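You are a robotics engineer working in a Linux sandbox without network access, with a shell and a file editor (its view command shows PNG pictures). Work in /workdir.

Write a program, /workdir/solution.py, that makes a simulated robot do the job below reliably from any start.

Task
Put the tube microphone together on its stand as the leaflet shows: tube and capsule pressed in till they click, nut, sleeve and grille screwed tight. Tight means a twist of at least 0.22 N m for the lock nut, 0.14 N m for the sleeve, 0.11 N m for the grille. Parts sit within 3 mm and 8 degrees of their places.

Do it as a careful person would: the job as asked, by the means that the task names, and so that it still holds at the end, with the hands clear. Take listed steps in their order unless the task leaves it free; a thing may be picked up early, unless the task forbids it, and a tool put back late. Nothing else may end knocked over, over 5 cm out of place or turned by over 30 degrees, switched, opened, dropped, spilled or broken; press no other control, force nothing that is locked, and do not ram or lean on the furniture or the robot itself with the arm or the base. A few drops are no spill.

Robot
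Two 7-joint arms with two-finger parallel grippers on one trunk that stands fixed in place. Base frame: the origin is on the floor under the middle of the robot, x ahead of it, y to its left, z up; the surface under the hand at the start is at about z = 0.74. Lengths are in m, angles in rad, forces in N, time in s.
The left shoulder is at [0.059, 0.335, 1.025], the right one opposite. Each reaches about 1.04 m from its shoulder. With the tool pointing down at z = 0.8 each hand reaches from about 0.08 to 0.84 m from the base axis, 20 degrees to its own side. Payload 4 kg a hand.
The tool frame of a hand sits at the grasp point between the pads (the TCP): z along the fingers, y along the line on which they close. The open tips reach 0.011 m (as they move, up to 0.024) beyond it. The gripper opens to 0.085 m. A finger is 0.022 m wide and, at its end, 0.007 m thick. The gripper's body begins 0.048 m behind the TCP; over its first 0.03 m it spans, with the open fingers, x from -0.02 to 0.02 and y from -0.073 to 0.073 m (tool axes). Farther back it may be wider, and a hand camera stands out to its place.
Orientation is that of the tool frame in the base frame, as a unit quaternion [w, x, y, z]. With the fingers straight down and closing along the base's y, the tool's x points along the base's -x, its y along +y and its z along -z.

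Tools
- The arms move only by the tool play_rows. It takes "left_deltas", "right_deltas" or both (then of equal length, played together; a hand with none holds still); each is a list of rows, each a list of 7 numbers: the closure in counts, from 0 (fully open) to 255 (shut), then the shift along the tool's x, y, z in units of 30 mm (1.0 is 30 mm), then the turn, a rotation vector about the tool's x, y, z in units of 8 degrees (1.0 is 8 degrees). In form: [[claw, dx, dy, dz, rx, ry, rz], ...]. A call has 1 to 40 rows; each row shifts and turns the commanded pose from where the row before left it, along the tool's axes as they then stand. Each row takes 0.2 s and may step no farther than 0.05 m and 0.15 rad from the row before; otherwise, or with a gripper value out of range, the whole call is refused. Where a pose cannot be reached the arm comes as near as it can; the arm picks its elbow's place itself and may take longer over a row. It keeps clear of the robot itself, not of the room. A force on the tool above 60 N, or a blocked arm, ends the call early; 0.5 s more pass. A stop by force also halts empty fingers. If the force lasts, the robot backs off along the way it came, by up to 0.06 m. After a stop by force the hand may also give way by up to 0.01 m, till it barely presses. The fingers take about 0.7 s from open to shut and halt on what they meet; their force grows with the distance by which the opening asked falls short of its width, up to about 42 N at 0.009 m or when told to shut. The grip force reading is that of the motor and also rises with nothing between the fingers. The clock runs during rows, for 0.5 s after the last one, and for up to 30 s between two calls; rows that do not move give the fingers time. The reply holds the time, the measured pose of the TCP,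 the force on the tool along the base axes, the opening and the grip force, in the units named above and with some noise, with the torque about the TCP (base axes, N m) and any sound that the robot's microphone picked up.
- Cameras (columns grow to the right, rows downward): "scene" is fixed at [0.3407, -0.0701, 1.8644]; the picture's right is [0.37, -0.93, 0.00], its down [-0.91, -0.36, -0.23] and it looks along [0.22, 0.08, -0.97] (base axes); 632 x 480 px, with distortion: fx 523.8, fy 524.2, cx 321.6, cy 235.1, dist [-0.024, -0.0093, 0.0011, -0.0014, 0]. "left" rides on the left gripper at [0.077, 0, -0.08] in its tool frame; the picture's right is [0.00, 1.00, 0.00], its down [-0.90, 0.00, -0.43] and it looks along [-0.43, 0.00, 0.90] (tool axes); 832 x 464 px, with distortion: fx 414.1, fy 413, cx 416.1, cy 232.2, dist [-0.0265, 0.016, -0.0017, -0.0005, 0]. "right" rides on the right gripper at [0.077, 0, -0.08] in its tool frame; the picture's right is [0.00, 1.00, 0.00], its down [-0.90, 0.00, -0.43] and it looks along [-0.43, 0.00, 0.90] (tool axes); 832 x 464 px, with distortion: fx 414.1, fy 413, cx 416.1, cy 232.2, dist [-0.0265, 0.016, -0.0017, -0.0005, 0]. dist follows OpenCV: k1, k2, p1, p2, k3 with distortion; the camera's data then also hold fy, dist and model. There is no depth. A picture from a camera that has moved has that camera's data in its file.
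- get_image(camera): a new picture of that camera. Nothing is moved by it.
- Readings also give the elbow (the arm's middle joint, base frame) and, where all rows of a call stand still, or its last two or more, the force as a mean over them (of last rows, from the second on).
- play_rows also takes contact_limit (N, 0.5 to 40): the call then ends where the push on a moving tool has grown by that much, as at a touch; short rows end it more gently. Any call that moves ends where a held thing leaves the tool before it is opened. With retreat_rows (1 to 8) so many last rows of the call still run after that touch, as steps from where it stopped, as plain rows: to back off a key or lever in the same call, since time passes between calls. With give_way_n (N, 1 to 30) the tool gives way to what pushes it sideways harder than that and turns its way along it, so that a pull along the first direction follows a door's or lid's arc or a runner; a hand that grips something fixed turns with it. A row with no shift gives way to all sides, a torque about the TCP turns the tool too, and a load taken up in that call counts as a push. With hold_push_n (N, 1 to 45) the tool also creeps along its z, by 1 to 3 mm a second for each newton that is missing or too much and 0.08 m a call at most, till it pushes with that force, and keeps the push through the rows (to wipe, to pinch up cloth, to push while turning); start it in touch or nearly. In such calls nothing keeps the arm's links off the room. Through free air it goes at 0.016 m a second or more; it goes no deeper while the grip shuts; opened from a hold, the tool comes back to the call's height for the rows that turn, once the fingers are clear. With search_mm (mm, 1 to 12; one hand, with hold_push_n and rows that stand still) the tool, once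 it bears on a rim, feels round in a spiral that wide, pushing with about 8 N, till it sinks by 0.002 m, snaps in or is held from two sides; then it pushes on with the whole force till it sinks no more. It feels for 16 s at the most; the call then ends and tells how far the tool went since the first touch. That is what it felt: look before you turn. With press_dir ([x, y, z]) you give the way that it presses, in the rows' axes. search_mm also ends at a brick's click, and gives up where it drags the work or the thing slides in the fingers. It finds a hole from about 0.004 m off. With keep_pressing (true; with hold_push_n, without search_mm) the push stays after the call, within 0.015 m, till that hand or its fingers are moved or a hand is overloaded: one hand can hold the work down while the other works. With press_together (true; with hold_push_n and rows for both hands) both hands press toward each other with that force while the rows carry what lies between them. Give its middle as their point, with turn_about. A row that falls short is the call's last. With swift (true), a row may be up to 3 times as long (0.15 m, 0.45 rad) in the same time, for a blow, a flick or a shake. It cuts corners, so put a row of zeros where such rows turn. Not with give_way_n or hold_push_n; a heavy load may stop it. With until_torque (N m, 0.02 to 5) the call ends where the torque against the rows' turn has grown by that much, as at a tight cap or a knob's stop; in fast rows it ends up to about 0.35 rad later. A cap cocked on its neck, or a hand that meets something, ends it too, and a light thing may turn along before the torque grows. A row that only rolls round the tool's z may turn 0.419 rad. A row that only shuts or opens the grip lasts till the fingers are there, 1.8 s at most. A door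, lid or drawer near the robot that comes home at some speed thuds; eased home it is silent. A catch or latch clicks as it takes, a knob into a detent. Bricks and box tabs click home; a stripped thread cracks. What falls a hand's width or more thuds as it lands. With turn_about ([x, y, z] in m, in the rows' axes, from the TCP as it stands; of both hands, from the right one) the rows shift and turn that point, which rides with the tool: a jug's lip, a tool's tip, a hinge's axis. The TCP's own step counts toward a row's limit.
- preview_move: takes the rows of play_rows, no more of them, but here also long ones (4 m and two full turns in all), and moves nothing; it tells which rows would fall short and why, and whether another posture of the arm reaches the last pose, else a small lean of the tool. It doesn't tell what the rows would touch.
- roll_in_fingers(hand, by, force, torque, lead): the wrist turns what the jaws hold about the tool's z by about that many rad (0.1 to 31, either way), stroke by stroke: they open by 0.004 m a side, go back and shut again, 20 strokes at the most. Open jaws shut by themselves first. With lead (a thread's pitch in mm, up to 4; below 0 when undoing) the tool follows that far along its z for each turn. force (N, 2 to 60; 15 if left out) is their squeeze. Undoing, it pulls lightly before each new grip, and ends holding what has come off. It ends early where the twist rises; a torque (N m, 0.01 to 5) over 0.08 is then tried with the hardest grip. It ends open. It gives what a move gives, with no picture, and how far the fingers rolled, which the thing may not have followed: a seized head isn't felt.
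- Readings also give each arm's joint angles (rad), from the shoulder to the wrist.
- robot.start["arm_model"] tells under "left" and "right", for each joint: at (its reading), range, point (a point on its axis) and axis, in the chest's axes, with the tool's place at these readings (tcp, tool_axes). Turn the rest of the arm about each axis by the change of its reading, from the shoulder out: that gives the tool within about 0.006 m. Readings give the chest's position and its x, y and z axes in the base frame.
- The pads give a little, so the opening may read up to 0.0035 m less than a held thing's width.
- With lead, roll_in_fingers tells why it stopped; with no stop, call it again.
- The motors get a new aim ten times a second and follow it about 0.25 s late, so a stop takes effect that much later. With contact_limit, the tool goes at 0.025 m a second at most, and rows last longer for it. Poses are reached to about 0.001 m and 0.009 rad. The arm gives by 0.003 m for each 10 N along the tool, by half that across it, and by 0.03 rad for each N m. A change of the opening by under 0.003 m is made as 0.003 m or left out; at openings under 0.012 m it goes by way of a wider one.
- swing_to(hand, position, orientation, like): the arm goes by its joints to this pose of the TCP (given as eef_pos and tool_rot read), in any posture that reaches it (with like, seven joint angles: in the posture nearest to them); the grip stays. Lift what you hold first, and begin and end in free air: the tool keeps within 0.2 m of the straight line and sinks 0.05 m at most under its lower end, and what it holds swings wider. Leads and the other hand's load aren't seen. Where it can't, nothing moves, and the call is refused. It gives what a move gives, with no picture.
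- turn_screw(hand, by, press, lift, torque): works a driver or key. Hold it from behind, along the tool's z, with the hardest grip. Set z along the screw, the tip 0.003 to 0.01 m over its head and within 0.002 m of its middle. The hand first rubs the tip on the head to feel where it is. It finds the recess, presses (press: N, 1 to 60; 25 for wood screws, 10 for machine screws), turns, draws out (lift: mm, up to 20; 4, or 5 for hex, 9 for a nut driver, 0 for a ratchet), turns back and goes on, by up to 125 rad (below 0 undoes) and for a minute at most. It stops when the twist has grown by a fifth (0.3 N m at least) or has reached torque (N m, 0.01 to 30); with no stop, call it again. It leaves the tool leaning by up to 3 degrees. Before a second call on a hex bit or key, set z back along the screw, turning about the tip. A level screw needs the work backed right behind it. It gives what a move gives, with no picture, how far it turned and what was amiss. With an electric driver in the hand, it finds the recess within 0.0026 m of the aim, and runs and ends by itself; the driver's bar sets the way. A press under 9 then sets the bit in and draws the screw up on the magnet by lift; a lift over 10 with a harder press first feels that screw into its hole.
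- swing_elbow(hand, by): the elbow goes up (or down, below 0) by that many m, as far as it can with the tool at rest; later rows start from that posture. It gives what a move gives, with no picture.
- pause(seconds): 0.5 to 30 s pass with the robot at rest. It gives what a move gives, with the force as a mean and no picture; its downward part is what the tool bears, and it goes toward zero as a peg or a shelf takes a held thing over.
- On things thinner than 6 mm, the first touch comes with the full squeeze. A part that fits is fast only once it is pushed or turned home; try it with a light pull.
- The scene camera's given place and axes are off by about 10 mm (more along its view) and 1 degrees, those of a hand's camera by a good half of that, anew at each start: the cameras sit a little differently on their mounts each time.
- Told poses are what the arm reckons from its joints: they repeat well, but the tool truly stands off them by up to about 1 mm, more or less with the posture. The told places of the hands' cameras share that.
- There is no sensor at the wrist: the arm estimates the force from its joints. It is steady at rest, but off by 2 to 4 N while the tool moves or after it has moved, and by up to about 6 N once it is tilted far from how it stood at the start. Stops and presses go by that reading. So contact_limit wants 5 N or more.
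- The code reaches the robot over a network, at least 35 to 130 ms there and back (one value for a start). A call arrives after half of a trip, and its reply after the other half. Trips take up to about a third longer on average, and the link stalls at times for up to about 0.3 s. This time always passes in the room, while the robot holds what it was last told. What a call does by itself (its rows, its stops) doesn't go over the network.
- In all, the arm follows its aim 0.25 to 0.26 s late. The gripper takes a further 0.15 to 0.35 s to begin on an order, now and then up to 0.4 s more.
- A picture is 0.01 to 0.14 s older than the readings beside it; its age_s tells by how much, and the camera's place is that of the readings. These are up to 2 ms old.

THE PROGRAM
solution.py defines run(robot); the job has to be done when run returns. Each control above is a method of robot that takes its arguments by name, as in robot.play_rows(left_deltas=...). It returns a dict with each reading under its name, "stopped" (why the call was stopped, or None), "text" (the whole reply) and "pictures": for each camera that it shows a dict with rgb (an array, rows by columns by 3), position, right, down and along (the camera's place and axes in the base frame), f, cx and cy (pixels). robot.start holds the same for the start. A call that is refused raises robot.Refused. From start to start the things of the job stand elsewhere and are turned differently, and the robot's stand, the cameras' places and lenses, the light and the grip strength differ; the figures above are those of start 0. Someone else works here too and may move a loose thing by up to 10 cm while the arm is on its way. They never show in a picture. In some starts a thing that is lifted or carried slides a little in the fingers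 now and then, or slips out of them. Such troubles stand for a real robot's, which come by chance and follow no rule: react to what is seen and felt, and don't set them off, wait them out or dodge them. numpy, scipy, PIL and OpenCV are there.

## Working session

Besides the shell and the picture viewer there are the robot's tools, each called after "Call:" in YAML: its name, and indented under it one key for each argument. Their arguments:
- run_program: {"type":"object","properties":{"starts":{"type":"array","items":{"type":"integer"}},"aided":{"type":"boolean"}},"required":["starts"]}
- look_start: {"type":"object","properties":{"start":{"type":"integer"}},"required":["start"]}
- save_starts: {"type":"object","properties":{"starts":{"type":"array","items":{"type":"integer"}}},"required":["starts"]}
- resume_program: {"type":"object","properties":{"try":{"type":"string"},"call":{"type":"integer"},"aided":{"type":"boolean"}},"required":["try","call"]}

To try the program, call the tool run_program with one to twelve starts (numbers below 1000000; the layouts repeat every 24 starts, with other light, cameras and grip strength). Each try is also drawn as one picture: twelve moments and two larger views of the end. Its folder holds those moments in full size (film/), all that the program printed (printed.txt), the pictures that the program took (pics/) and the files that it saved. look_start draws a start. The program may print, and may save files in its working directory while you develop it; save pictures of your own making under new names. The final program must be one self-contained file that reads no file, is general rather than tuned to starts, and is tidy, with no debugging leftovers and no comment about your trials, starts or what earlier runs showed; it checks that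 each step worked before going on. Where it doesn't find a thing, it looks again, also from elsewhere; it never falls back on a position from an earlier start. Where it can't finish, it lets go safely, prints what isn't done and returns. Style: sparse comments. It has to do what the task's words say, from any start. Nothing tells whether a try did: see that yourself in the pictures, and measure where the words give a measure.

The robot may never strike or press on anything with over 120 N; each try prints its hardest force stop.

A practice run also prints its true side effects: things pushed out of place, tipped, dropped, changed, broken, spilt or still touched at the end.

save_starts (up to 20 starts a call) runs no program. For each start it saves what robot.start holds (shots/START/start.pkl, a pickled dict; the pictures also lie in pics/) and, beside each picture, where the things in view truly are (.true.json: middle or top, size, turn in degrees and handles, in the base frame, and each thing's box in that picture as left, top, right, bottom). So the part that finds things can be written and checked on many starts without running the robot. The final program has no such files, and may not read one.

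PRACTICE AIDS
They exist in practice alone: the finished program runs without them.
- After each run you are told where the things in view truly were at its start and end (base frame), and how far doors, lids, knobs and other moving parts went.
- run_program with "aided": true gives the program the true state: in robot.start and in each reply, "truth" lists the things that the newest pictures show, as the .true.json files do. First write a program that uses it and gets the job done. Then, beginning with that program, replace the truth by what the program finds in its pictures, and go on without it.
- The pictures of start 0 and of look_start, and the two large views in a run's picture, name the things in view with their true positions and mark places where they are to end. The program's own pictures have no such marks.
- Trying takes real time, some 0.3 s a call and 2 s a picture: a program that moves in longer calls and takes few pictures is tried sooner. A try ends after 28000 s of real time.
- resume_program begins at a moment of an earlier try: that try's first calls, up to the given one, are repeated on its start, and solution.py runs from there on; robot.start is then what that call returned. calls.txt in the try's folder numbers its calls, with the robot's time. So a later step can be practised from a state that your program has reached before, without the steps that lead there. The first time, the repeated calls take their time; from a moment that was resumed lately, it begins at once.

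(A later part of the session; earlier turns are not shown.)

```bash
cd /workdir && cat src/50_plan.py
```

```text
# ---------------------------------------------------------------- the bench and what the hands can do on it

class Part:
    """How a part is gripped and where it belongs on the base (mm).

    lows: how high over its foot the pads may begin; bite: how far the tips pass its axis;
    sinks: how far it goes into or over the part below; proud: how high it may still stand once it is in.
    """

    def __init__(self, radius, length, lows, bite, x, seat, sinks, proud):
        self.radius, self.length, self.lows, self.bite = radius * MM, length * MM, np.array(lows) * MM, bite * MM
        self.seat, self.sinks, self.proud = frame((x * MM, 0, seat * MM)), sinks * MM, proud * MM
        self.middle, self.squat = Z * self.length / 2, length <= 2 * radius
        self.lying = frame(Z * self.radius) @ spin(Y, -90 * DEG) @ frame(-self.middle)
        self.flipped = frame(Z * self.length) @ spin(X, np.pi)

    def tool(self, lean, low, bite):
        """The tool's pose in the part's frame; at no lean it points down the part's axis."""
        height = low + bite * abs(np.cos(lean)) + 11 * MM * abs(np.sin(lean))
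        return frame(Z * height) @ spin(Y, lean) @ frame(axes=DOWN) @ frame(Z * (bite - fingertip(2 * self.radius)))


PARTS = {
    "ring": Part(14, 10, [2], 8, 0, 26, 8, 4),
    "mount": Part(26.5, 25, [12.5], 8, 0, 36, 20, 3.5),
    "nut": Part(14, 18, [3], 9, POST, 48, 8, 10),
    "body": Part(23, 46, [24], 10, 0, 40, 21, 4),
    "tube": Part(10.5, 57, [22, 14, 28], 9, 0, 79.5, 7, 4),
    "sleeve": Part(23, 86, [38, 50, 22], 16, 0, 78, 57, 5.8),
    "capsule": Part(12, 29, [9.5], 9, 0, 158, 6, 3.7),
    "grille": Part(23, 58, [8, 17], 16, 0, 156, 31, 5.8),
    "filter": Part(6, 212, [80, 66], 12, SOCKET, 17, 22, 16),
}
KEYED = {"mount": (0,), "filter": (0, np.pi)}
BEARERS = {"body": "mount", "tube": "body", "sleeve": "body", "capsule": "sleeve", "grille": "sleeve"}
STAND_OFF, RISE = 0.08, 0.04


class Bench:
    """Where the things are: loose ones in the room's frame, fitted ones on the base."""

    def __init__(self):
        self.poses, self.fitted, self.missing = {}, {}, set(SHAPES)

    def shape(self, name):
        if name != "base":
            return SHAPES[name]
        rig = Shape().join(SHAPES["base"], np.eye(4))
        for part, seat in self.fitted.items():
            rig.join(SHAPES[part], seat)
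        return rig

    def pose(self, name):
        return self.poses["base"] @ self.fitted[name] if name in self.fitted else self.poses[name]

    def seat(self, name):
        aside = self.fitted[BEARERS[name]][:3, 3] * (1, 1, 0) if BEARERS.get(name) in self.fitted else 0
        return self.poses["base"] @ shifted(PARTS[name].seat, aside)

    def names(self, without):
        return [name for name in [*self.poses, *self.fitted] if name not in without]

    def hulls(self, *without):
        return sum((SHAPES[name].hull.at(self.pose(name)) for name in self.names(without)), Solids())

    def screens(self, *without):
        without = {*without, *self.missing}
        without |= set(self.fitted) if "base" in without else set()
        return sum((SHAPES[name].solids.at(self.pose(name)) for name in self.names(without)), Solids())

    def free_spots(self, name, near):
        """A few roomy places on the table within easy reach."""
        points = table_points(0.03, TABLE)
        points = points[(np.abs(points[:, :2] - (0.5, 0.07)) < (0.15, 0.4)).all(1)]
        room = self.hulls(name).distance(points + 0.02 * Z) - PARTS[name].length / 2
        worth, spots = np.minimum(room, 0.08) - 0.06 * norm(points - near), []
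        for _ in range(3):
            spots.append(points[worth.argmax()])
            worth[norm(points - spots[-1]) < 0.1] = -1
        return spots


def stands(pose):
    return abs(pose[2, 2]) > 0.95


def level(pose):
    """The same pose turned about its axis so that, if it lies, its x axis points up."""
    if stands(pose):
        return pose
    side = unit(np.cross(pose[:3, 2], Z))
    return frame(pose[:3, 3], np.array([np.cross(side, pose[:3, 2]), side, pose[:3, 2]]).T)


def backed(tools, by):
    return tools @ frame(-Z * by)


def raised(tools, by):
    return frame(Z * by) @ tools


def spins(angles):
    return np.array([spin(Z, angle) for angle in angles])


def clearance(paths, width, solids, floor=TABLE):
    """For each path of tool poses, the least gap of the gripper to the solids; negative if it meets the floor."""
    balls = gripper_balls(width)
    points = spread_over(paths, balls)
    gap, live = np.full(len(paths), -1.0), (points[..., 2] - balls[:, 3]).min((1, 2)) > floor
    if live.any():
        margins = np.where(np.arange(len(balls)) < 24, 0, 2 * MM)
        gap[live] = (solids.distance(points[live]) - balls[:, 3] - margins).min((1, 2))
    return gap


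def crowding(gap):
    return np.where(gap > 0.5 * MM, 3 * np.maximum(1 - gap / (10 * MM), 0) ** 2, np.inf)


class Grasp:
    """A way to hold a part: the tool's pose in its frame, the width between the pads and how it is liked."""

    def __init__(self, tool, width, cost, key):
        self.tool, self.width, self.cost, self.key = tool, width, cost, key


class Move:
    """A tool pose with the opening and the posture in which to go for it."""

    def __init__(self, cost, tool, opening, posture):
        self.cost, self.tool, self.opening, self.posture = cost, tool, opening, posture


class Plan:
    def __init__(self, cost=np.inf, hand=None, grasp=None, pick=None, place=None):
        self.cost, self.hand, self.grasp, self.pick, self.place = cost, hand, grasp, pick, place


def cheapest(options):
    return min(options, key=lambda option: option.cost, default=Plan())


def side_grasps(name, pose):
    """Grasps on the round wall of a part as it rests."""
    part, grasps = PARTS[name], []
    flipped = stands(pose) and pose[2, 2] < 0
    if flipped:
        leans = (45, 60)
    elif stands(pose):
        leans = (75, 85, 60) if name == "filter" else (0, 10, 20, 35, 50, 70)
    else:
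        leans = (45, 60, 30, 90, 120, 135) if name in ("ring", "nut", "body") else (75, 90, 60, 45, 105, 120, 135)
    for lean, k, shallow in itertools.product({*leans, *(-a for a in leans)}, range(len(part.lows)), (0, 1)):
        sin, cos = abs(np.sin(lean * DEG)), abs(np.cos(lean * DEG))
        bite = 5.5 * MM if shallow else part.bite
        if (flipped or not stands(pose)) and not (name == "filter" and shallow):
            bite = min(bite, (part.radius - 2 * MM - 11 * MM * cos) / sin)
        if bite > 3 * MM and not (shallow and bite < 5 * MM):
            tool = part.tool(lean * DEG, part.lows[k], bite)
            cost = 0.8 * abs(abs(lean) - leans[0]) * DEG + 0.4 * k + 0.8 * shallow
            if lean < -40:  # the camera would hang below the hand, and see little of the seat
                cost += 2 if name == "filter" else 0.7
            grasps.append(Grasp(part.flipped @ tool if flipped else tool, 2 * part.radius, cost, (lean, k)))
    return sorted(grasps, key=lambda grasp: grasp.cost)


def end_grasps(name, pose):
    """Grasps on both ends of a lying part, for one that lies too close beside something."""
    part = PARTS[name]
    if stands(pose) or part.length > OPEN - 0.015:
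        return []
    across = frame(part.middle) @ spin(Y, 90 * DEG)
    return [Grasp(across @ frame((0, aside * MM, 0), DOWN) @ spin(Z, side * 90 * DEG) @ frame(Z * (bite - fingertip(part.length))),
                  part.length, 1.5 + abs(aside) / 8 + k, ("ends", side))
            for k, bite in enumerate((min(part.radius - 3 * MM, 9 * MM), 4 * MM))
            for aside, side in itertools.product((0, 3.5, -3.5, 7, -7), (1, -1))]


def rated(hand, paths, cost, solids):
    """Adds the arm's cost to that of the paths; also gives the postures to start them in."""
    postures, live = np.zeros((len(paths), 7)), np.isfinite(cost)
    cost = cost.copy()
    if live.any():
        arm, postures[live] = hand.rate(paths[live], solids)
        cost[live] += arm
    return cost, postures


def rate_reaches(tools, local, name, width, others, gaps):
    """Rates tool poses as places to shut or open the fingers on a part, coming or going along the tool's z."""
    sweeps, own = (np.stack([backed(poses, by) for by in (0, 0.012, 0.03, 0.055, STAND_OFF)], 1) for poses in (tools, local))
    shut = crowding(clearance(np.stack([raised(tools, by) for by in (0, 0.025, 0.05)], 1), width, others) + 2 * MM)
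    live = np.isfinite(shut)
    openings = np.minimum(width + np.array(gaps) * MM, OPEN)
    costs = np.full((len(gaps), len(tools)), np.inf)
    for k, opening in enumerate(openings if live.any() else ()):
        gap = np.minimum(clearance(sweeps[live], opening, others),
                         clearance(own[live], opening, SHAPES[name].hull, -np.inf) + 3 * MM)
        costs[k, live] = crowding(gap) + 0.5 * (1 - gaps[k] / max(gaps)) ** 2
    return np.maximum(costs.min(0), shut), openings[costs.argmin(0)]


def rate_picks(hand, bench, name, grasp, turns):
    """A Move for each turn about the part's axis from which it may be picked up."""
    pose, others = level(bench.poses[name]), bench.hulls(name) + ROOM
    local = spins(turns) @ grasp.tool
    tools = pose @ local
    cost, openings = rate_reaches(tools, local, name, grasp.width, others, (24, 14, 8))
    cost += 0 if stands(pose) else 2.5 * np.abs(dot(tools[:, :3, 2], pose[:3, 1]))
    paths = np.stack([backed(tools, STAND_OFF), backed(tools, STAND_OFF / 2), tools, raised(tools, 0.05)], 1)
    cost, postures = rated(hand, paths, cost, others)
    return [Move(*row) for row in zip(cost, tools, openings, postures)]


def rate_places(hand, bench, name, grasp, targets, turns, rise):
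    """A Move for each target and each turn about the part's axis with which it may be lowered there."""
    others = bench.hulls(name) + ROOM
    local = np.tile(spins(turns) @ grasp.tool, (len(targets), 1, 1))
    tools = np.repeat(targets, len(turns), 0) @ local
    cost, openings = rate_reaches(tools, local, name, grasp.width, others, (14, 8))
    paths = np.stack([raised(tools, rise), raised(tools, rise / 2), tools, backed(tools, 0.05)], 1)
    live = np.isfinite(cost)
    cost[live] += crowding(clearance(paths[live, :2], grasp.width, others) + 4 * MM)
    cost, postures = rated(hand, paths, cost, others)
    return [Move(*row) for row in zip(cost, tools, openings, postures)]


ROUND = np.arange(24) * 15 * DEG


def plan_transfer(hands, bench, name, dislike):
    """The best way to bring a part from where it rests to its seat."""
    best, turns = Plan(), np.arange(144) * 2.5 * DEG if name == "filter" else ROUND
    for grasp, hand in itertools.product(side_grasps(name, bench.poses[name]), hands):
        cost = grasp.cost + dislike[hand.side, grasp.key]
        if cost + 0.7 > best.cost:
            continue
        picks = rate_picks(hand, bench, name, grasp, turns)
        if cost + cheapest(picks).cost >= best.cost:
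            continue
        places = rate_places(hand, bench, name, grasp, [bench.seat(name)], turns, PARTS[name].sinks + RISE)
        if name in KEYED:
            pairs = [(pick, places[(k + round(angle / turns[1])) % len(turns)])
                     for k, pick in enumerate(picks) for angle in KEYED[name]]
        else:
            pairs = [(cheapest(picks), cheapest(places))]
        best = cheapest([best] + [Plan(cost + a.cost + b.cost, hand, grasp, a, b) for a, b in pairs])
    return best


def rate_lays(hand, bench, name, grasp, near):
    """The best Move that stands or lays a held part on a free spot of the table."""
    part, moves = PARTS[name], []
    for rest, usual, possible in ((np.eye(4), part.squat, part.radius > 0.013), (part.lying, not part.squat, name != "mount")):
        targets = [frame(spot) @ turned @ rest for spot in bench.free_spots(name, near) for turned in spins(ROUND[::3])]
        for move in rate_places(hand, bench, name, grasp, np.array(targets), (0, np.pi), 0.05) if possible else ():
            move.cost += not usual
            moves.append(move)
    return cheapest(moves)


def plan_shift(hands, bench, name, dislike):
    """The best way to take a part out of an awkward place and put it down where it is easy to grip."""
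    pose, best = bench.poses[name], Plan()
    turns = ROUND if stands(pose) else np.r_[-6:7, 18:31] * 7.5 * DEG
    grasps = [] if stands(pose) and name == "filter" else side_grasps(name, pose) + end_grasps(name, pose)
    plans = [Plan(0.3 * grasp.cost + dislike[hand.side, grasp.key], hand, grasp,
                  cheapest(rate_picks(hand, bench, name, grasp, turns))) for grasp in grasps for hand in hands]
    for plan in sorted(plans, key=lambda plan: plan.cost + plan.pick.cost):
        if plan.cost + plan.pick.cost + 0.5 >= best.cost:
            break
        plan.cost += plan.pick.cost + rate_lays(plan.hand, bench, name, plan.grasp, pose[:3, 3]).cost
        best = cheapest([best, plan])
    return best


def plan_push(hands, bench, name):
    """How to push on the top of a seated part with the shut fingers."""
    top, others, plans = raised(bench.seat(name), PARTS[name].length), bench.hulls(name) + ROOM, []
    for lean, hand in itertools.product((0, 12, -12, 25, -25), hands):
        local = spins(ROUND) @ spin(Y, lean * DEG) @ backed(frame(axes=DOWN), fingertip(0))
        paths = np.stack([raised(top @ local, by) for by in (0.05, 0.025, 0)], 1)
        cost, postures = rated(hand, paths, crowding(clearance(paths, 0, others)), others)
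        k = cost.argmin()
        plans.append(Plan(cost[k] + 0.04 * abs(lean), hand, None, Move(cost[k], paths[k, -1], 0, postures[k])))
    return cheapest(plans)


def plan_strokes(hands, bench, name, low, bite):
    """How to turn a part on its seat clockwise: the plan's pick is where a stroke begins, its place how far it goes."""
    part, others, step = PARTS[name], bench.hulls(name) + ROOM, 10 * DEG
    best = Plan()
    for lean, hand in itertools.product((0, 8, -8, 16, -16, 25, -25, 35, -35, 50, -50), hands):
        if 0.8 + 0.03 * abs(lean) > best.cost:
            break
        local = spins(-np.arange(36) * step) @ part.tool(lean * DEG, low, bite)
        tools = bench.seat(name) @ local
        crowd, _ = rate_reaches(tools, local, name, 2 * part.radius, others, (12,))
        q = hand.chain.inverse(np.stack([tools, raised(tools, 0.01), backed(tools, 0.05)], 1))
        cost = hand.chain.strain(q).max(1) + crowd[:, None]
        q, live = q[:, 0], np.isfinite(cost)
        cost[live] += np.where(hand.arm_gap(hand.chain.forward(q[live])[1], others) > 0.03, 0, np.inf)
        smooth = np.nan_to_num(np.abs(np.roll(q, -1, 0) - q), nan=9).max(2) < 0.45
        worst = cost
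        for count in range(1, 29 if lean == 0 else 15):
            worst = np.maximum(np.where(np.roll(smooth, 1 - count, 0), worst, np.inf), np.roll(cost, -count, 0))
            k, branch = np.unravel_index(worst.argmin(), worst.shape)
            total = worst[k, branch] + 3 / (count * step) + 0.03 * abs(lean)
            if total < best.cost:
                start = Move(total, tools[k], 2 * part.radius + 0.012, q[k, branch])
                best = Plan(total, hand, Grasp(local[k], 2 * part.radius, 0, lean), start, count * step)
    return best


def rate_looks(hand, bench, point, distance, tilts, without):
    """Moves that point the hand's camera at a point."""
    tools = []
    for tilt, way in [(t * DEG, w) for t in tilts for w in (ROUND[::2] if t else [0])]:
        tipped = turn(np.array([np.cos(way), np.sin(way), 0]) * tilt)
        tools += [frame(point, tipped @ turn(Z * roll) @ DOWN) @ frame(-Z * distance) @ inv(CAMERA) for roll in ROUND[::2]]
    tools, solids = np.array(tools), bench.hulls() + ROOM
    cost = crowding(clearance(tools[:, None], OPEN, solids, TABLE + 0.055) / 3 - 5 * MM)
    screens = bench.screens(*without)
    around = point + 0.015 * np.array([X, Y, -X, -Y, Z])
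    cost += [2 * screens.hide(around, (tool @ CAMERA)[:3, 3]).mean() if np.isfinite(c) else 0 for tool, c in zip(tools, cost)]
    cost, postures = rated(hand, tools[:, None], cost, solids)
    return [Move(c, tool, OPEN, q) for c, tool, q in zip(cost, tools, postures) if np.isfinite(c)]
```

```bash
cd /workdir && cat src/30_vision.py src/35_find.py && sed -n '/def screw/,/def finish/p' /tmp/src_022/60_job.py
```

```text
# ---------------------------------------------------------------- seeing

def lookup(image, uv):
    uv = np.asarray(uv, np.float32)
    flat = uv.reshape(-1, 2)
    padded = np.zeros(((len(flat) // 1000 + 1) * 1000, 2), np.float32)
    padded[:len(flat)] = flat
    values = cv2.remap(image, padded.reshape(-1, 1000, 2), None, cv2.INTER_LINEAR)
    return values.reshape(len(padded), -1)[:len(flat)].reshape(uv.shape[:-1] + image.shape[2:])


def blur(image, sigma):
    return cv2.GaussianBlur(image, (0, 0), sigma)


def gradients(image):
    gx, gy = (cv2.Sobel(image, cv2.CV_32F, k, 1 - k, scale=1 / 8) for k in (1, 0))
    return (gx * gx).mean(2), (gy * gy).mean(2), (gx * gy).mean(2)


def doubled(normal):
    return np.c_[normal[:, 0] ** 2 - normal[:, 1] ** 2, 2 * normal[:, 0] * normal[:, 1]]


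def ramp(value, low, high):
    return np.clip((value - low) / (high - low), 0, 1)


def paints(rgb, table):
    """How much each pixel looks like each of the colours, going by its ratio to the table's."""
    ratio = np.log((rgb + 4) / (table + 4))
    light, red, yellow = ratio.mean(2), ratio[..., 0] - ratio[..., 1], ratio[..., 1] - ratio[..., 2]
    plain = ramp(np.abs(red), 0.2, 0.12) * ramp(yellow, 0.3, 0.15)
    cool, glare = ramp(red + 2 * yellow, -0.06, -0.13), ramp(light, 0.3, 0.45)
    maps = {
        BLACK: plain * ramp(light, -0.45, -0.7),
        GREY: plain * np.maximum(ramp(light, -0.35, -0.6), cool) * ramp(light, -1.7, -1.3),
        BRASS: np.maximum(ramp(yellow, 0.25, 0.45) * ramp(red, 0.45, 0.3), glare * 0.7),
        TEAL: ramp(red, -0.15, -0.28),
        RED: ramp(red, 0.3, 0.45),
        WOOD: ramp(np.abs(red - 0.21), 0.12, 0.07) * ramp(np.abs(yellow - 0.22), 0.16, 0.1) * ramp(light, -1, -0.7),
        PALE: np.maximum(plain * cool * ramp(light, -0.9, -0.6), glare),
        BARE: ramp(np.hypot(red, yellow), 0.08, 0.04) * ramp(light, -0.9, -0.6) * (1 - glare),
    }
    return [(255 * maps[colour]).astype(np.uint8) for colour in sorted(maps)]


class View:
    """A picture with its camera's pose and maps of its sharp edges and its colours."""

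    def __init__(self, picture, mount=np.eye(4), blockers=Solids(), table=None):
        axes = np.array([picture["right"], picture["down"], picture["along"]]).T
        self.told = frame(picture["position"], turn(turn_of(axes)))
        self.tool, self.mount, self.blockers, self.table = self.told @ inv(CAMERA), mount, blockers, table
        self.focal = np.array([picture["f"], picture.get("fy", picture["f"])])
        self.centre = np.array([picture["cx"], picture["cy"]])
        self.lens = np.array(picture.get("dist", np.zeros(5)), float)
        self.rgb = blur(picture["rgb"].astype(np.float32), 0.7)
        self.size = np.array(self.rgb.shape[1::-1])
        xx, yy, xy = gradients(self.rgb)
        broad = gradients(blur(self.rgb, 2.5))
        self.noise = max(float(np.median(np.sqrt(xx + yy))), 0.3)
        sharp = np.maximum(np.sqrt(xx + yy) - np.sqrt(broad[0] + broad[1]), 0)
        self.edgy = sharp ** 2 / (sharp ** 2 + (2 * self.noise + 0.6) ** 2)
        # Edge directions as doubled angles, so that light-dark and dark-light count alike.
        self.field = np.dstack([xx - yy, 2 * xy]) * (self.edgy / (xx + yy + 1e-6))[..., None]
        self.blurred, self.paints = {0: self.field}, None

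    @property
    def pose(self):
        return self.told @ self.mount

    def soft_field(self, sigma):
        if sigma not in self.blurred:
            self.blurred[sigma] = blur(self.field, sigma) * np.hypot(1, sigma / 1.2).astype(np.float32)
        return self.blurred[sigma]

    def table_colour(self):
        points = table_points(0.02, TABLE)
        return np.median(lookup(self.rgb, self.pixels(points[self.visible(points, Solids(), Solids())])), 0)

    def looks_like(self, colour, points):
        self.paints = self.paints or paints(self.rgb, self.table)
        return lookup(self.paints[colour], self.pixels(points)) / np.float32(255)

    def pixels(self, points):
        q = apply(inv(self.pose), points)
        a, b = (q[..., k] / np.maximum(q[..., 2], 1e-3) for k in (0, 1))
        k1, k2, p1, p2 = self.lens[:4]
        rr = np.minimum(a * a + b * b, 2)
        gain = 1 + k1 * rr + k2 * rr * rr
        return np.stack([a * gain + 2 * p1 * a * b + p2 * (rr + 2 * a * a),
                         b * gain + p1 * (rr + 2 * b * b) + 2 * p2 * a * b], -1) * self.focal + self.centre

    def inside(self, uv, border=4):
        return ((uv > border) & (uv < self.size - border)).all(-1)

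    def visible(self, points, own, others, margin=-0.2 * MM):
        eye = self.pose[:3, 3]
        keep = np.flatnonzero(self.inside(self.pixels(points)))
        for solids, grow in ((own, -0.4 * MM), (self.blockers, 1.0 * MM), (others, margin)):
            keep = keep[~solids.hide(points[keep], eye, grow)]
        return keep

    def outline(self, shape, pose, others=Solids()):
        """Visible edge points of a shape: place, pixel, normal in the picture and pixels moved per metre."""
        eye = apply(inv(pose), self.pose[:3, 3])
        sight = unit(shape.edges[:, :3] - eye)
        across = np.cross(shape.edges[:, 3:], sight)
        grazed = np.abs((unit(shape.skin[:, :3] - eye) * shape.skin[:, 3:]).sum(1)) < 0.055
        rows = np.vstack([np.c_[shape.edges[:, :3], unit(across)][norm(across) > 0.15], shape.skin[grazed]])
        points = apply(pose, rows[:, :3])
        keep = self.visible(points, shape.solids.at(pose), others)
        points, normal = points[keep], rows[keep, 3:] @ pose[:3, :3].T
        uv = self.pixels(points)
        slope = np.stack([self.pixels(points + 1e-5 * axis) - uv for axis in (X, Y, Z)], 1) / 1e-5
        run = np.einsum("ni,nik->nk", np.cross(normal, points - self.pose[:3, 3]), slope)
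        return points, uv, unit(run[:, ::-1] * [1, -1]), slope

    def nearest_edges(self, uv, normal, reach):
        """Signed distance in pixels to the likeliest edge along each normal, and how much it counts."""
        steps = np.arange(-np.ceil(reach * 2) - 3, np.ceil(reach * 2) + 4) / 2
        line = uv[:, None] + steps[:, None] * normal[:, None]
        side = normal[:, None, ::-1] * [1, -1]
        profile = sum(lookup(self.rgb, line + k * side) for k in (-1, 0, 1)) / 3
        rise = np.sqrt(((profile[:, 2:] - profile[:, :-2]) ** 2).mean(2))
        before, here, after = rise[:, :-2], rise[:, 1:-1], rise[:, 2:]
        where = steps[2:-2] + 0.25 * (before - after) / np.minimum(before - 2 * here + after, -1e-6)
        agree = np.maximum((lookup(self.field, line[:, 2:-2]) * doubled(normal)[:, None]).sum(2), 0) ** 2
        agree *= (here >= before) & (here > after)
        best = (agree * np.sqrt(here) * np.exp(-(steps[2:-2] / reach) ** 2)).argmax(1)
        rows = np.arange(len(uv))
        return np.clip(where[rows, best], -reach - 1, reach + 1), agree[rows, best]


def edge_terms(view, shape, pose, others, reach):
    """Edge misfits of a shape in a view, their weights, the points, and how a point's shift changes its misfit."""
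    points, uv, normal, slope = view.outline(shape, pose, others)
    misfit, weight = view.nearest_edges(uv, normal, reach)
    weight = weight / (1 + (misfit / (0.6 * reach)) ** 2) ** 2
    return misfit, weight, points, np.einsum("nik,nk->ni", slope, normal)


def levers(points, pull, about):
    """Change of each misfit for a shift along, and a turn about, the axes of a frame."""
    return np.c_[pull @ about[:3, :3], np.cross(points - about[:3, 3], pull) @ about[:3, :3]]


def refine(shape, pose, views, spread, about=None, others=Solids(), reaches=(3, 2, 2, 1.5, 1.5)):
    """Fits a pose to the edges. spread tells how far it may be off along and about the axes of a frame."""
    about = frame(pose[:3, 3]) if about is None else about
    spread = np.asarray(spread, float)
    first, step, support = inv(about) @ pose, np.zeros(6), 0.0
    for reach in reaches:
        terms = [edge_terms(view, shape, pose, others, reach) for view in views]
        misfit, weight, points, pull = (np.concatenate(column) for column in zip(*terms))
        lever = levers(points, pull, about @ frame(step[:3] * spread[:3])) * spread
        step += np.linalg.solve((lever.T * weight) @ lever + np.eye(6), (lever.T * weight) @ misfit - step)
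        pose = about @ nudge(step * spread) @ first
        support = weight.sum() / (len(weight) + 10) / shape.contrast
    return pose, support


def grid(reach, step, axes=(X, Y)):
    line = np.arange(-round(reach / step), round(reach / step) + 1) * step
    return np.array(list(itertools.product(line, repeat=len(axes)))) @ np.array(axes)


def sample(count, most):
    """At most so many evenly spread indices, and how many each stands for."""
    return np.linspace(0, count - 1, min(most, count)).astype(int), max(count / most, 1)


def edge_scores(view, shape, pose, shifts, others, sigma, most=160):
    """For each shift of the pose, how well the picture's edges agree with the shape's, summed; and their count."""
    points, _, normal, _ = view.outline(shape, pose, others)
    pick, share = sample(len(points), most)
    found = lookup(view.soft_field(sigma), view.pixels(points[pick] + shifts[:, None]))
    return np.einsum("snk,nk->s", found, doubled(normal[pick])) * share, len(points)


def seek(shape, poses, views, shifts, others=Solids(), sigma=1.5, most=160):
    """The best of the poses with the best of the shifts, and its score."""
    scores = []
    for pose in poses:
        sums, counts = zip(*(edge_scores(view, shape, pose, shifts, others, sigma, most) for view in views))
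        scores.append(sum(sums) / (sum(counts) + 10))
    k, j = np.unravel_index(np.argmax(scores), (len(poses), len(shifts)))
    return shifted(poses[k], shifts[j]), scores[k][j]


def turned_about(pose, point, angles):
    return [frame(point) @ spin(Z, angle) @ frame(-point) @ pose for angle in angles]


def calibrate(views, base):
    """How a hand's camera truly sits, from its views of the open fingers and of the stand base.

    Also gives the base's pose, and how well it fits in all the views and in the last.
    """
    shape, fingers = SHAPES["base"], pads(OPEN)
    views, bare = ([copy.copy(view) for view in views] for _ in range(2))
    for view in bare:
        view.blockers = Solids()
    shifts = (grid(16 * MM, 1.6 * MM)[:, None] + grid(28 * MM, 2 * MM, (Z,))).reshape(-1, 3)
    scores = sum(edge_scores(view, fingers, view.tool, -shifts @ view.pose[:3, :3].T, Solids(), 3)[0] for view in bare)
    mount = views[0].mount @ frame(shifts[scores.argmax()])
    spread = np.r_[0.02, 0.02, 0.001, 2e-4, 2e-4, 0.2, 0.008, 0.008, 0.008, 0.012, 0.012, 0.012]
    for k, reach in enumerate((8, 5, 0, 8, 6, 4, 3, 2, 2, 1.5, 1.5)):
        for view in views + bare:
            view.mount = mount
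        if not reach:
            base = seek(shape, [base], views, grid(0.036, 0.002), sigma=4)[0]
            middle = apply(base, X * DISC * MM)
            base = seek(shape, turned_about(base, middle, np.arange(120) * 3 * DEG), views, grid(0.002, 0.002),
                        sigma=3, most=600)[0]
            continue
        normal = np.eye(12)
        right = np.r_[0, 0, TABLE - base[2, 3], np.cross(base[:3, 2], Z)[:2], 0, -mount[:3, 3], -turn_of(mount[:3, :3])]
        right, supports = right / spread, []
        for view, thing, pose in [(v, fingers, v.tool) for v in bare] + [(v, shape, base) for v in views if k > 1]:
            misfit, weight, points, pull = edge_terms(view, thing, pose, Solids(), reach)
            if thing is shape:
                supports.append((weight.sum(), len(weight) + 3))
            else:
                weight = weight / len(views)
            lever = np.c_[levers(points, pull, frame(base[:3, 3])) * (thing is shape), -levers(points, pull, view.pose)]
            lever *= spread
            normal, right = normal + (lever.T * weight) @ lever, right + (lever.T * weight) @ misfit
        step = np.linalg.solve(normal, right) * spread
        base, mount = frame(base[:3, 3] + step[:3], turn(step[3:6]) @ base[:3, :3]), mount @ nudge(step[6:])
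    agreeing, count = np.transpose(supports)
    return mount, base, agreeing.sum() / count.sum(), agreeing[-1] / count[-1]


# ---------------------------------------------------------------- finding things on the table

def table_points(step, height):
    x, y = np.meshgrid(np.arange(0.27, 1.0, step), np.arange(-0.47, 0.68, step), indexing="ij")
    return np.stack([x, y, np.full_like(x, height)], -1).reshape(-1, 3)


def blobs(colour, radius, height, views, screens, count=4):
    """The places on the table where the views agree best on a patch of a colour."""
    step = float(np.clip(radius / 3, 0.004, 0.012))
    points = table_points(step, TABLE + height)
    found = [view.looks_like(colour, points) for view in views]
    live = np.flatnonzero(np.max(found, 0) > 0.3)
    total, seen = np.zeros(len(points)), np.full(len(points), 0.3)
    for view, values in zip(views, found):
        eye = view.pose[:3, 3]
        behind = eye + (points[live] - eye) * (eye[2] - TABLE) / (eye[2] - TABLE - height)
        keep = live[view.visible(behind, Solids(), screens, 5 * MM)]
        total[keep] += values[keep]
        seen[keep] += 1
    evidence = blur(((total / seen) ** 2).reshape(len(np.unique(points[:, 0])), -1), 0.6 * radius / step).ravel()
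    places = []
    while len(places) < count and evidence.max() > 0.02:
        places.append(points[evidence.argmax()])
        evidence[norm(points - places[-1]) < 1.5 * radius + 0.01] = 0
    return places


def colour_scores(view, shape, pose, shifts, others, most=120):
    """For each shift of the pose, how many of the shape's visible spots have their colour; and their count."""
    spots = shape.spots[dot(unit(apply(inv(pose), view.pose[:3, 3]) - shape.spots[:, :3]), shape.spots[:, 3:6]) > 0.25]
    pick, share = sample(len(spots), most)
    spots = spots[pick]
    points = apply(pose, spots[:, :3])
    keep = view.visible(points, shape.solids.at(pose), others)
    total = np.zeros(len(shifts))
    for colour in np.unique(spots[keep, 6]):
        total += view.looks_like(int(colour), points[keep][spots[keep, 6] == colour] + shifts[:, None]).sum(1)
    return total * share, len(keep) * share


def colour_match(shape, pose, views, others, shifts=np.zeros((1, 3))):
    sums, counts = zip(*(colour_scores(view, shape, pose, shifts, others) for view in views))
    return (sum(sums) + 1) / (sum(counts) + 4)


def absent(shape, pose, views, others):
    """Whether the views have a thing's place in plain sight, without its colours."""
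    sums, counts = zip(*(colour_scores(view, shape, pose, np.zeros((1, 3)), others) for view in views))
    return sum(counts) > 20 and sum(sums)[0] < 0.3 * sum(counts)


def extent(shape):
    """The middle of a shape and how far it reaches from there."""
    points = np.vstack([shape.edges, shape.skin])[:, :3]
    middle = (points.min(0) + points.max(0)) / 2
    return middle, norm(points - middle).max()


def yaws(pose, point, reach, step):
    return turned_about(pose, point, grid(reach, step, [[1.0]])[:, 0]) if reach else [pose]


class Sighting:
    """A pose of a thing, and how well the edges and the colours in the pictures agree with it."""

    def __init__(self, pose, support, colour):
        self.pose, self.support, self.colour = pose, support, colour
        self.credible = support > 0.11 and support * colour > 0.08


def best_of(sightings):
    return max(sightings, key=lambda sighting: sighting.support * sighting.colour)


def settle(shape, pose, views, others, swing, reach=5 * MM, tilt=1e-4, rise=2e-4):
    """Fits a thing that rests near a pose."""
    middle, size = extent(shape)
    poses = yaws(pose, apply(pose, middle), swing, min(4 * MM / size, 7 * DEG))
    pose = seek(shape, poses, views, grid(reach, max(reach / 5, MM)), others, sigma=max(reach / (3 * MM), 1.5))[0]
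    if reach > 5 * MM:
        poses = yaws(pose, apply(pose, middle), min(swing, 2 * MM / size), min(2 * MM / size, 3.5 * DEG))
        pose = seek(shape, poses, views, grid(reach / 4, reach / 12), others)[0]
    spread = (0.004, 0.004, rise, tilt, tilt, 0.08 if swing else 1e-4)
    pose, support = refine(shape, pose, views, spread, frame(apply(pose, middle)), others)
    return Sighting(pose, support, colour_match(shape, pose, views, others)[0])


def tube_way_round(pose, view):
    """The tube's pose, turned end for end if the darker end with the glass shoulders is not its top."""
    middle, axis = apply(pose, Z * 26.6 * MM), pose[:3, 2]
    sight = unit(view.pose[:3, 3] - middle)
    if abs(dot(sight, axis)) > 0.5:
        return pose
    along, across = np.meshgrid(np.arange(-27, 27.1, 0.5), np.arange(-12, 12.1, 0.5), indexing="ij")
    points = middle + (along[..., None] * axis + across[..., None] * unit(np.cross(axis, sight))) * MM
    light = np.log(lookup(view.rgb, view.pixels(points)).mean(2) + 4)
    lines = sum(np.abs(np.gradient(np.gradient(light, axis=k), axis=k)) for k in (0, 1))

    def like_top(out):
        core, shoulders = (abs(out - 20) < 5) & (abs(across) < 6), (abs(out - 22) < 2.6) & (abs(abs(across) - 8.8) < 1.8)
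        return np.log(lines[shoulders].mean() + 1e-6) - 2 * np.percentile(light[core], 30)

    return pose if like_top(along) >= like_top(-along) else turned_about(pose, middle, [np.pi])[0]


def hunt(shape, rests, views, others, hulls, colour, patch):
    """Looks all over the table for a thing in one of its rest poses; rests pairs each with whether its turn counts."""
    middle, size = extent(shape)
    height = np.mean([apply(rest, shape.spots[:, :3])[:, 2] for rest, _ in rests])
    found, core = [Sighting(None, 0, 0)], (shape.spots[::5, :3] + middle) / 2
    for place in blobs(colour, patch, min(height, 0.03), views, others):
        near = [view for view in views if view.inside(view.pixels(place), -40)] or views
        for rest, turns in rests:
            centred = shifted(rest, np.r_[place[:2] - apply(rest, middle)[:2], TABLE])
            tried = []
            for pose in turned_about(centred, place, ROUND if turns else [0]):
                for reach in (0.6 * size, 0.15 * size):
                    shifts = grid(reach, reach / 4)
                    match = colour_match(shape, pose, near, others, shifts)
                    pose = shifted(pose, shifts[(match - 0.2 * norm(shifts)).argmax()])
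                tried.append((match.max(), pose))
            best = max(match for match, _ in tried)
            if best < max(0.3, 0.7 * best_of(found).colour):
                continue
            step, scored = 0.02 * size + 0.5 * MM, []
            for match, pose in tried:
                if match > 0.8 * best:
                    poses = yaws(pose, apply(pose, middle), 5 * DEG if turns and size > 0.05 else 0, 5 * DEG)
                    pose, score = seek(shape, poses, near, grid((12 if size > 0.2 else 6) * step, step), others, 1.5 + 10 * size)
                    scored.append((score * match, pose))
            scored.sort(key=lambda row: -row[0])
            sightings = [settle(shape, pose, near, others, 7 * DEG * turns) for _, pose in scored[:3]]
            found += [sighting for sighting in sightings if hulls.distance(apply(sighting.pose, core)).min() > 0]
    return best_of(found)
    def screw(self, name):
        thread = THREADS[name]
        plan = plan_strokes(self.hands, self.bench, name, thread.low, thread.bite)
        if not np.isfinite(plan.cost):
            raise Trouble("no hand can turn it")
        hand = plan.hand
        self.go(hand, backed(plan.pick.tool, 0.05), plan.pick.posture)
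        hand.grip(plan.pick.opening)
        if not self.sight_base([hand.picture()], None):
            self.bench.missing.add("base")
            raise Trouble("the base is not where it was")
        start = self.bench.seat(name) @ plan.grasp.tool
        if hand.slide(start, step=0.01, contact_limit=8):
            raise Trouble("the hand touched something on its way")
        for extra in (0, 4, 8):
            left = (thread.turns + 0.25) * 2 * np.pi / (1 + (extra > 0))
            while left > 0.3:
                angle, stalled = self.stroke(plan, start, left, 0.15 if name == "nut" else 0.3, 0.6 * thread.push + 1, 0.16)
                left = 0 if stalled else left - angle
            stalls = 0
            for _ in range(5):
                angle, stalled = self.stroke(plan, start, np.pi, 0.05, thread.push + extra, thread.twist)
                stalls = stalls + 1 if stalled and (angle < 0.5 or not stalls) else int(stalled)
                if stalls == 2:
                    hand.move(backed(start, 0.05), within=5 * MM)
                    return self.inspect(hand, name, 1.5 * MM, [hand.picture()])
        raise Trouble("it does not get tight")

    def stroke(self, plan, start, most, speed, push, twist):
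        """Grips, turns while pushing down, lets go and turns back. Gives the angle, and whether the twist ended it."""
        hand, local, width = plan.hand, plan.grasp.tool, plan.grasp.width
        fastest = 0.14 if plan.grasp.key else 0.4
        speed = min(speed, fastest)
        count = max(round(min(most, plan.place, 31 / (1 / speed + 1 / fastest)) / speed - 0.4), 1)
        angle = count * speed

        def back(by):
            rows = int(by / fastest) + 1
            return [orbit(local, by / rows)] * rows

        hand.move(start, within=0.8 * MM)
        forth, still = [np.zeros(6)] * 6 + [orbit(local, -speed)] * count, [np.zeros(6)]
        widths = [width - SQUEEZE] * len(forth) + [plan.pick.opening] * (1 + len(back(angle)))
        stopped = hand.play(forth + still + back(angle), widths, hold_push_n=push, press_dir=(-start[2, :3]).tolist(),
                            until_torque=twist)["stopped"]
        if not stopped:
            return angle, False
        stalled = hand.holds(width) and "torque" in stopped
        turned = (0.5 - heading((local @ inv(start) @ hand.pose @ inv(local))[:3, 0])) % (2 * np.pi) - 0.5
        hand.grip(plan.pick.opening)
        if turned > 0.2:
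            hand.play(back(turned))
        return (turned, True) if stalled else (angle, False)

    def finish(self):
```

```bash
cd /workdir && ls runs; grep -E "^  (==|RECOVER|stroke|seated|lowered|plan|tube way)" runs/022_start18/log.txt | cut -c1-150
```

```text
002_start1
004_start0
005_start18
006_start0
007_start18
008_start18
009_start18
010_start18
011_start18
012_start18
013_start18
014_start18
015_start18
016_start18
017_start18
018_start18
019_start100
019_start101
019_start102
019_start103
019_start104
019_start105
019_start106
019_start107
019_start108
019_start109
019_start110
019_start111
020_start112
020_start113
020_start114
020_start115
020_start116
020_start117
020_start118
020_start119
020_start120
020_start121
020_start122
020_start123
021_start0
021_start18
022_start0
022_start18
023_start0
  == ring real 126s
  plan ring 1.0 left (10, 0) direct open 52 0s
  plan ring 0.8 left (10, 0) direct open 52 0s
  RECOVER the fingers did not shut on it
  == ring real 140s
  plan ring 0.9 left (0, 0) direct open 52 0s
  plan ring 0.8 left (0, 0) direct open 52 0s
  RECOVER the fingers did not shut on it
  == ring real 151s
  plan ring 0.9 left (-10, 0) direct open 52 0s
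  plan ring 0.7 left (-10, 0) direct open 52 0s
  RECOVER the fingers did not shut on it
  == ring real 163s
  plan ring 0.9 left (-20, 0) direct open 52 0s
  plan ring 0.8 left (-20, 0) direct open 52 0s
  RECOVER the fingers did not shut on it
  == ring real 179s
  plan ring 1.0 left (20, 0) direct open 52 1s
  plan ring 0.8 left (20, 0) direct open 52 0s
  RECOVER the fingers did not shut on it
  == ring real 194s
  plan ring 1.1 left (35, 0) direct open 52 0s
  plan ring 1.0 left (35, 0) direct open 52 1s
  lowered ring 2.1
  seated ring [-0.1  0.1 -1.6] z=[-0.001  0.001  1.   ] hx=-0.0 sup 0.38 col 0.94 1 False
  == mount real 225s
  plan mount 0.5 left (0, 0) direct open 77 0s
  plan mount 0.4 left (0, 0) direct open 77 0s
  plan mount 0.4 left (0, 0) direct open 77 0s
  plan mount 0.4 left (0, 0) direct open 77 0s
  lowered mount 0.9
  seated mount [-0.   0.3  0.4] z=[-0.001  0.003  1.   ] hx=-0.6 sup 0.26 col 0.93 1 False
  == nut real 284s
  plan nut 0.7 left (0, 0) direct open 52 0s
  plan nut 0.7 left (0, 0) direct open 52 0s
  lowered nut 8.4
  seated nut [-0.4  0.1  8.8] z=[-0.001  0.001  1.   ] hx=-0.0 sup 0.27 col 0.93 1 False
  stroke 0 [39.27  0.15  5.8   0.16] -> 0.61 True
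  stroke 0 [3.14 0.05 8.   0.29] -> 1.35 False
  stroke 0 [3.14 0.05 8.   0.29] -> 1.35 False
  stroke 0 [3.14 0.05 8.   0.29] -> 1.35 False
  stroke 0 [3.14 0.05 8.   0.29] -> 1.35 False
  stroke 0 [3.14 0.05 8.   0.29] -> 1.35 False
  stroke 0 [19.63  0.15  5.8   0.16] -> 0.26 True
  stroke 0 [ 3.14  0.05 12.    0.29] -> 1.35 False
  stroke 0 [ 3.14  0.05 12.    0.29] -> 1.35 False
  stroke 0 [ 3.14  0.05 12.    0.29] -> 1.35 False
  stroke 0 [ 3.14  0.05 12.    0.29] -> 1.35 False
  stroke 0 [ 3.14  0.05 12.    0.29] -> 1.35 False
  stroke 0 [19.63  0.15  5.8   0.16] -> 3.3 False
  stroke 0 [16.33  0.15  5.8   0.16] -> 0.9 True
  stroke 0 [ 3.14  0.05 16.    0.29] -> 1.35 False
  stroke 0 [ 3.14  0.05 16.    0.29] -> 1.35 False
  stroke 0 [ 3.14  0.05 16.    0.29] -> 1.35 False
  stroke 0 [ 3.14  0.05 16.    0.29] -> 1.35 False
  stroke 0 [ 3.14  0.05 16.    0.29] -> 1.35 False
  RECOVER it does not get tight
  == nut real 591s
  seated nut [-0.3  0.2  2.6] z=[-0.002  0.     1.   ] hx=0.0 sup 0.37 col 0.97 2 False
  stroke 0 [39.27  0.15  5.8   0.16] -> 0.22 True
  stroke 0 [3.14 0.05 8.   0.29] -> 1.35 False
  stroke 0 [3.14 0.05 8.   0.29] -> 1.35 False
  stroke 0 [3.14 0.05 8.   0.29] -> 1.35 False
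  stroke 0 [3.14 0.05 8.   0.29] -> 1.35 False
  stroke 0 [3.14 0.05 8.   0.29] -> 1.35 False
  stroke 0 [19.63  0.15  5.8   0.16] -> 3.3 False
  stroke 0 [16.33  0.15  5.8   0.16] -> 2.34 True
  stroke 0 [ 3.14  0.05 12.    0.29] -> 0.01 True
  stroke 0 [ 3.14  0.05 12.    0.29] -> -0.0 True
  seated nut [-0.2 -0.4  1.3] z=[-0.    -0.001  1.   ] hx=-0.0 sup 0.34 col 0.95 1 False
  == body real 732s
  plan body 1.3 left (-20, 0) direct open 70 1s
  plan body 1.2 left (-20, 0) direct open 70 1s
  lowered body 1.1
  seated body [-0.4  0.1  0.9] z=[-0.002  0.001  1.   ] hx=-0.0 sup 0.38 col 0.94 1 False
  == tube real 767s
  plan tube 1.8 left (-75, 1) direct open 35 1s
  RECOVER it is not where it was
  == tube real 778s
  plan tube 1.7 left (-75, 1) direct open 35 1s
  RECOVER it is not where it was
  == tube real 808s
  plan tube 1.9 left (-75, 1) direct open 45 1s
  plan tube 1.4 left (-75, 1) direct open 29 0s
  RECOVER it is not where it was
  == tube real 874s
  plan tube 1.8 left (-75, 1) direct open 35 1s
  plan tube 1.4 left (-75, 1) direct open 29 0s
  lowered tube 7.0
  lowered tube 5.2
  RECOVER the left hand did not get to its place: stopped in row 3 (left hand): the force on the tool changed by as much as was asked; the commanded p
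  lowered tube 0.3
  == tube real 995s
  plan tube 0.4 left (-75, 0) direct open 45 0s
  RECOVER it is not where it was
  == tube real 1001s
  plan tube 0.8 left (75, 0) direct open 45 0s
  plan tube 0.6 left (75, 0) direct open 45 0s
  lowered tube -0.8
  seated tube [-0.2  0.  -1.1] z=[0.    0.001 1.   ] hx=0.0 sup 0.30 col 0.86 1 False
  == sleeve real 1098s
  plan sleeve 0.6 left (75, 0) direct open 70 0s
  plan sleeve 0.6 left (75, 0) direct open 70 0s
  lowered sleeve 3.7
  seated sleeve [-0.   0.9  3.1] z=[-0.002  0.004  1.   ] hx=-0.0 sup 0.48 col 0.87 1 False
  stroke 0 [20.42  0.3  13.    0.16] -> 4.8 False
  stroke 0 [15.62  0.3  13.    0.16] -> 0.39 True
  stroke 0 [ 3.14  0.05 20.    0.19] -> 1.35 False
  stroke 0 [ 3.14  0.05 20.    0.19] -> 1.35 False
  stroke 0 [ 3.14  0.05 20.    0.19] -> 1.35 False
  stroke 0 [ 3.14  0.05 20.    0.19] -> 1.35 False
  stroke 0 [ 3.14  0.05 20.    0.19] -> 1.35 False
  stroke 0 [10.21  0.3  13.    0.16] -> 1.79 True
  stroke 0 [ 3.14  0.05 24.    0.19] -> 1.35 False
  stroke 0 [ 3.14  0.05 24.    0.19] -> 1.35 False
  stroke 0 [ 3.14  0.05 24.    0.19] -> 1.35 False
  stroke 0 [ 3.14  0.05 24.    0.19] -> 1.09 True
  stroke 0 [ 3.14  0.05 24.    0.19] -> 0.18 True
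  seated sleeve [-0.7  0.2  1.1] z=[-0.004  0.006  1.   ] hx=0.0 sup 0.44 col 0.93 1 False
  == capsule real 1400s
  plan capsule 1.4 left (-60, 0) direct open 48 1s
  plan capsule 1.2 left (-60, 0) direct open 48 1s
  RECOVER the left hand did not get to its place: stopped in row 3 (left hand): the force on the tool changed by as much as was asked; the commanded p
  lowered capsule -4.6
  == capsule real 1452s
  plan capsule 1.2 left (-60, 0) direct open 48 1s
  plan capsule 1.2 left (-60, 0) direct open 48 0s
  lowered capsule 1.9
  seated capsule [-0.1  0.1  0.7] z=[0.    0.003 1.   ] hx=0.0 sup 0.22 col 0.89 1 False
  == grille real 1495s
  plan grille 0.7 left (-75, 0) direct open 70 0s
  plan grille 0.5 left (-75, 0) direct open 70 0s
  lowered grille 4.2
  seated grille [-0.  -0.3  4.1] z=[-0.002 -0.003  1.   ] hx=-0.0 sup 0.26 col 0.90 1 False
  stroke 0 [20.42  0.3  11.8   0.16] -> 4.8 False
  stroke 0 [15.62  0.3  11.8   0.16] -> 4.4 True
  stroke 0 [ 3.14  0.05 18.    0.16] -> 1.35 False
  stroke 0 [ 3.14  0.05 18.    0.16] -> 1.35 False
  stroke 0 [ 3.14  0.05 18.    0.16] -> 0.72 True
  stroke 0 [ 3.14  0.05 18.    0.16] -> 1.35 False
  stroke 0 [ 3.14  0.05 18.    0.16] -> 1.35 False
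  stroke 0 [10.21  0.3  11.8   0.16] -> 0.97 True
  stroke 0 [ 3.14  0.05 22.    0.16] -> 1.35 False
  stroke 0 [ 3.14  0.05 22.    0.16] -> 1.35 False
  stroke 0 [ 3.14  0.05 22.    0.16] -> 0.04 True
  stroke 0 [ 3.14  0.05 22.    0.16] -> 0.1 True
  seated grille [-0.7 -0.3  0.4] z=[-0.003  0.001  1.   ] hx=-0.0 sup 0.39 col 0.90 1 False
  == filter real 1773s
  plan filter 0.9 left (-75, 0) direct open 36 2s
  plan filter 0.4 left (-75, 0) direct open 36 1s
  lowered filter 22.3
  lowered filter 22.3
  lowered filter 21.4
  lowered filter 21.4
  lowered filter 22.3
  lowered filter 22.2
  seated filter [ 0.6 -0.2  7.3] z=[ 0.001 -0.003  1.   ] hx=0.3 sup 0.14 col 0.90 1 False
  RECOVER None
```

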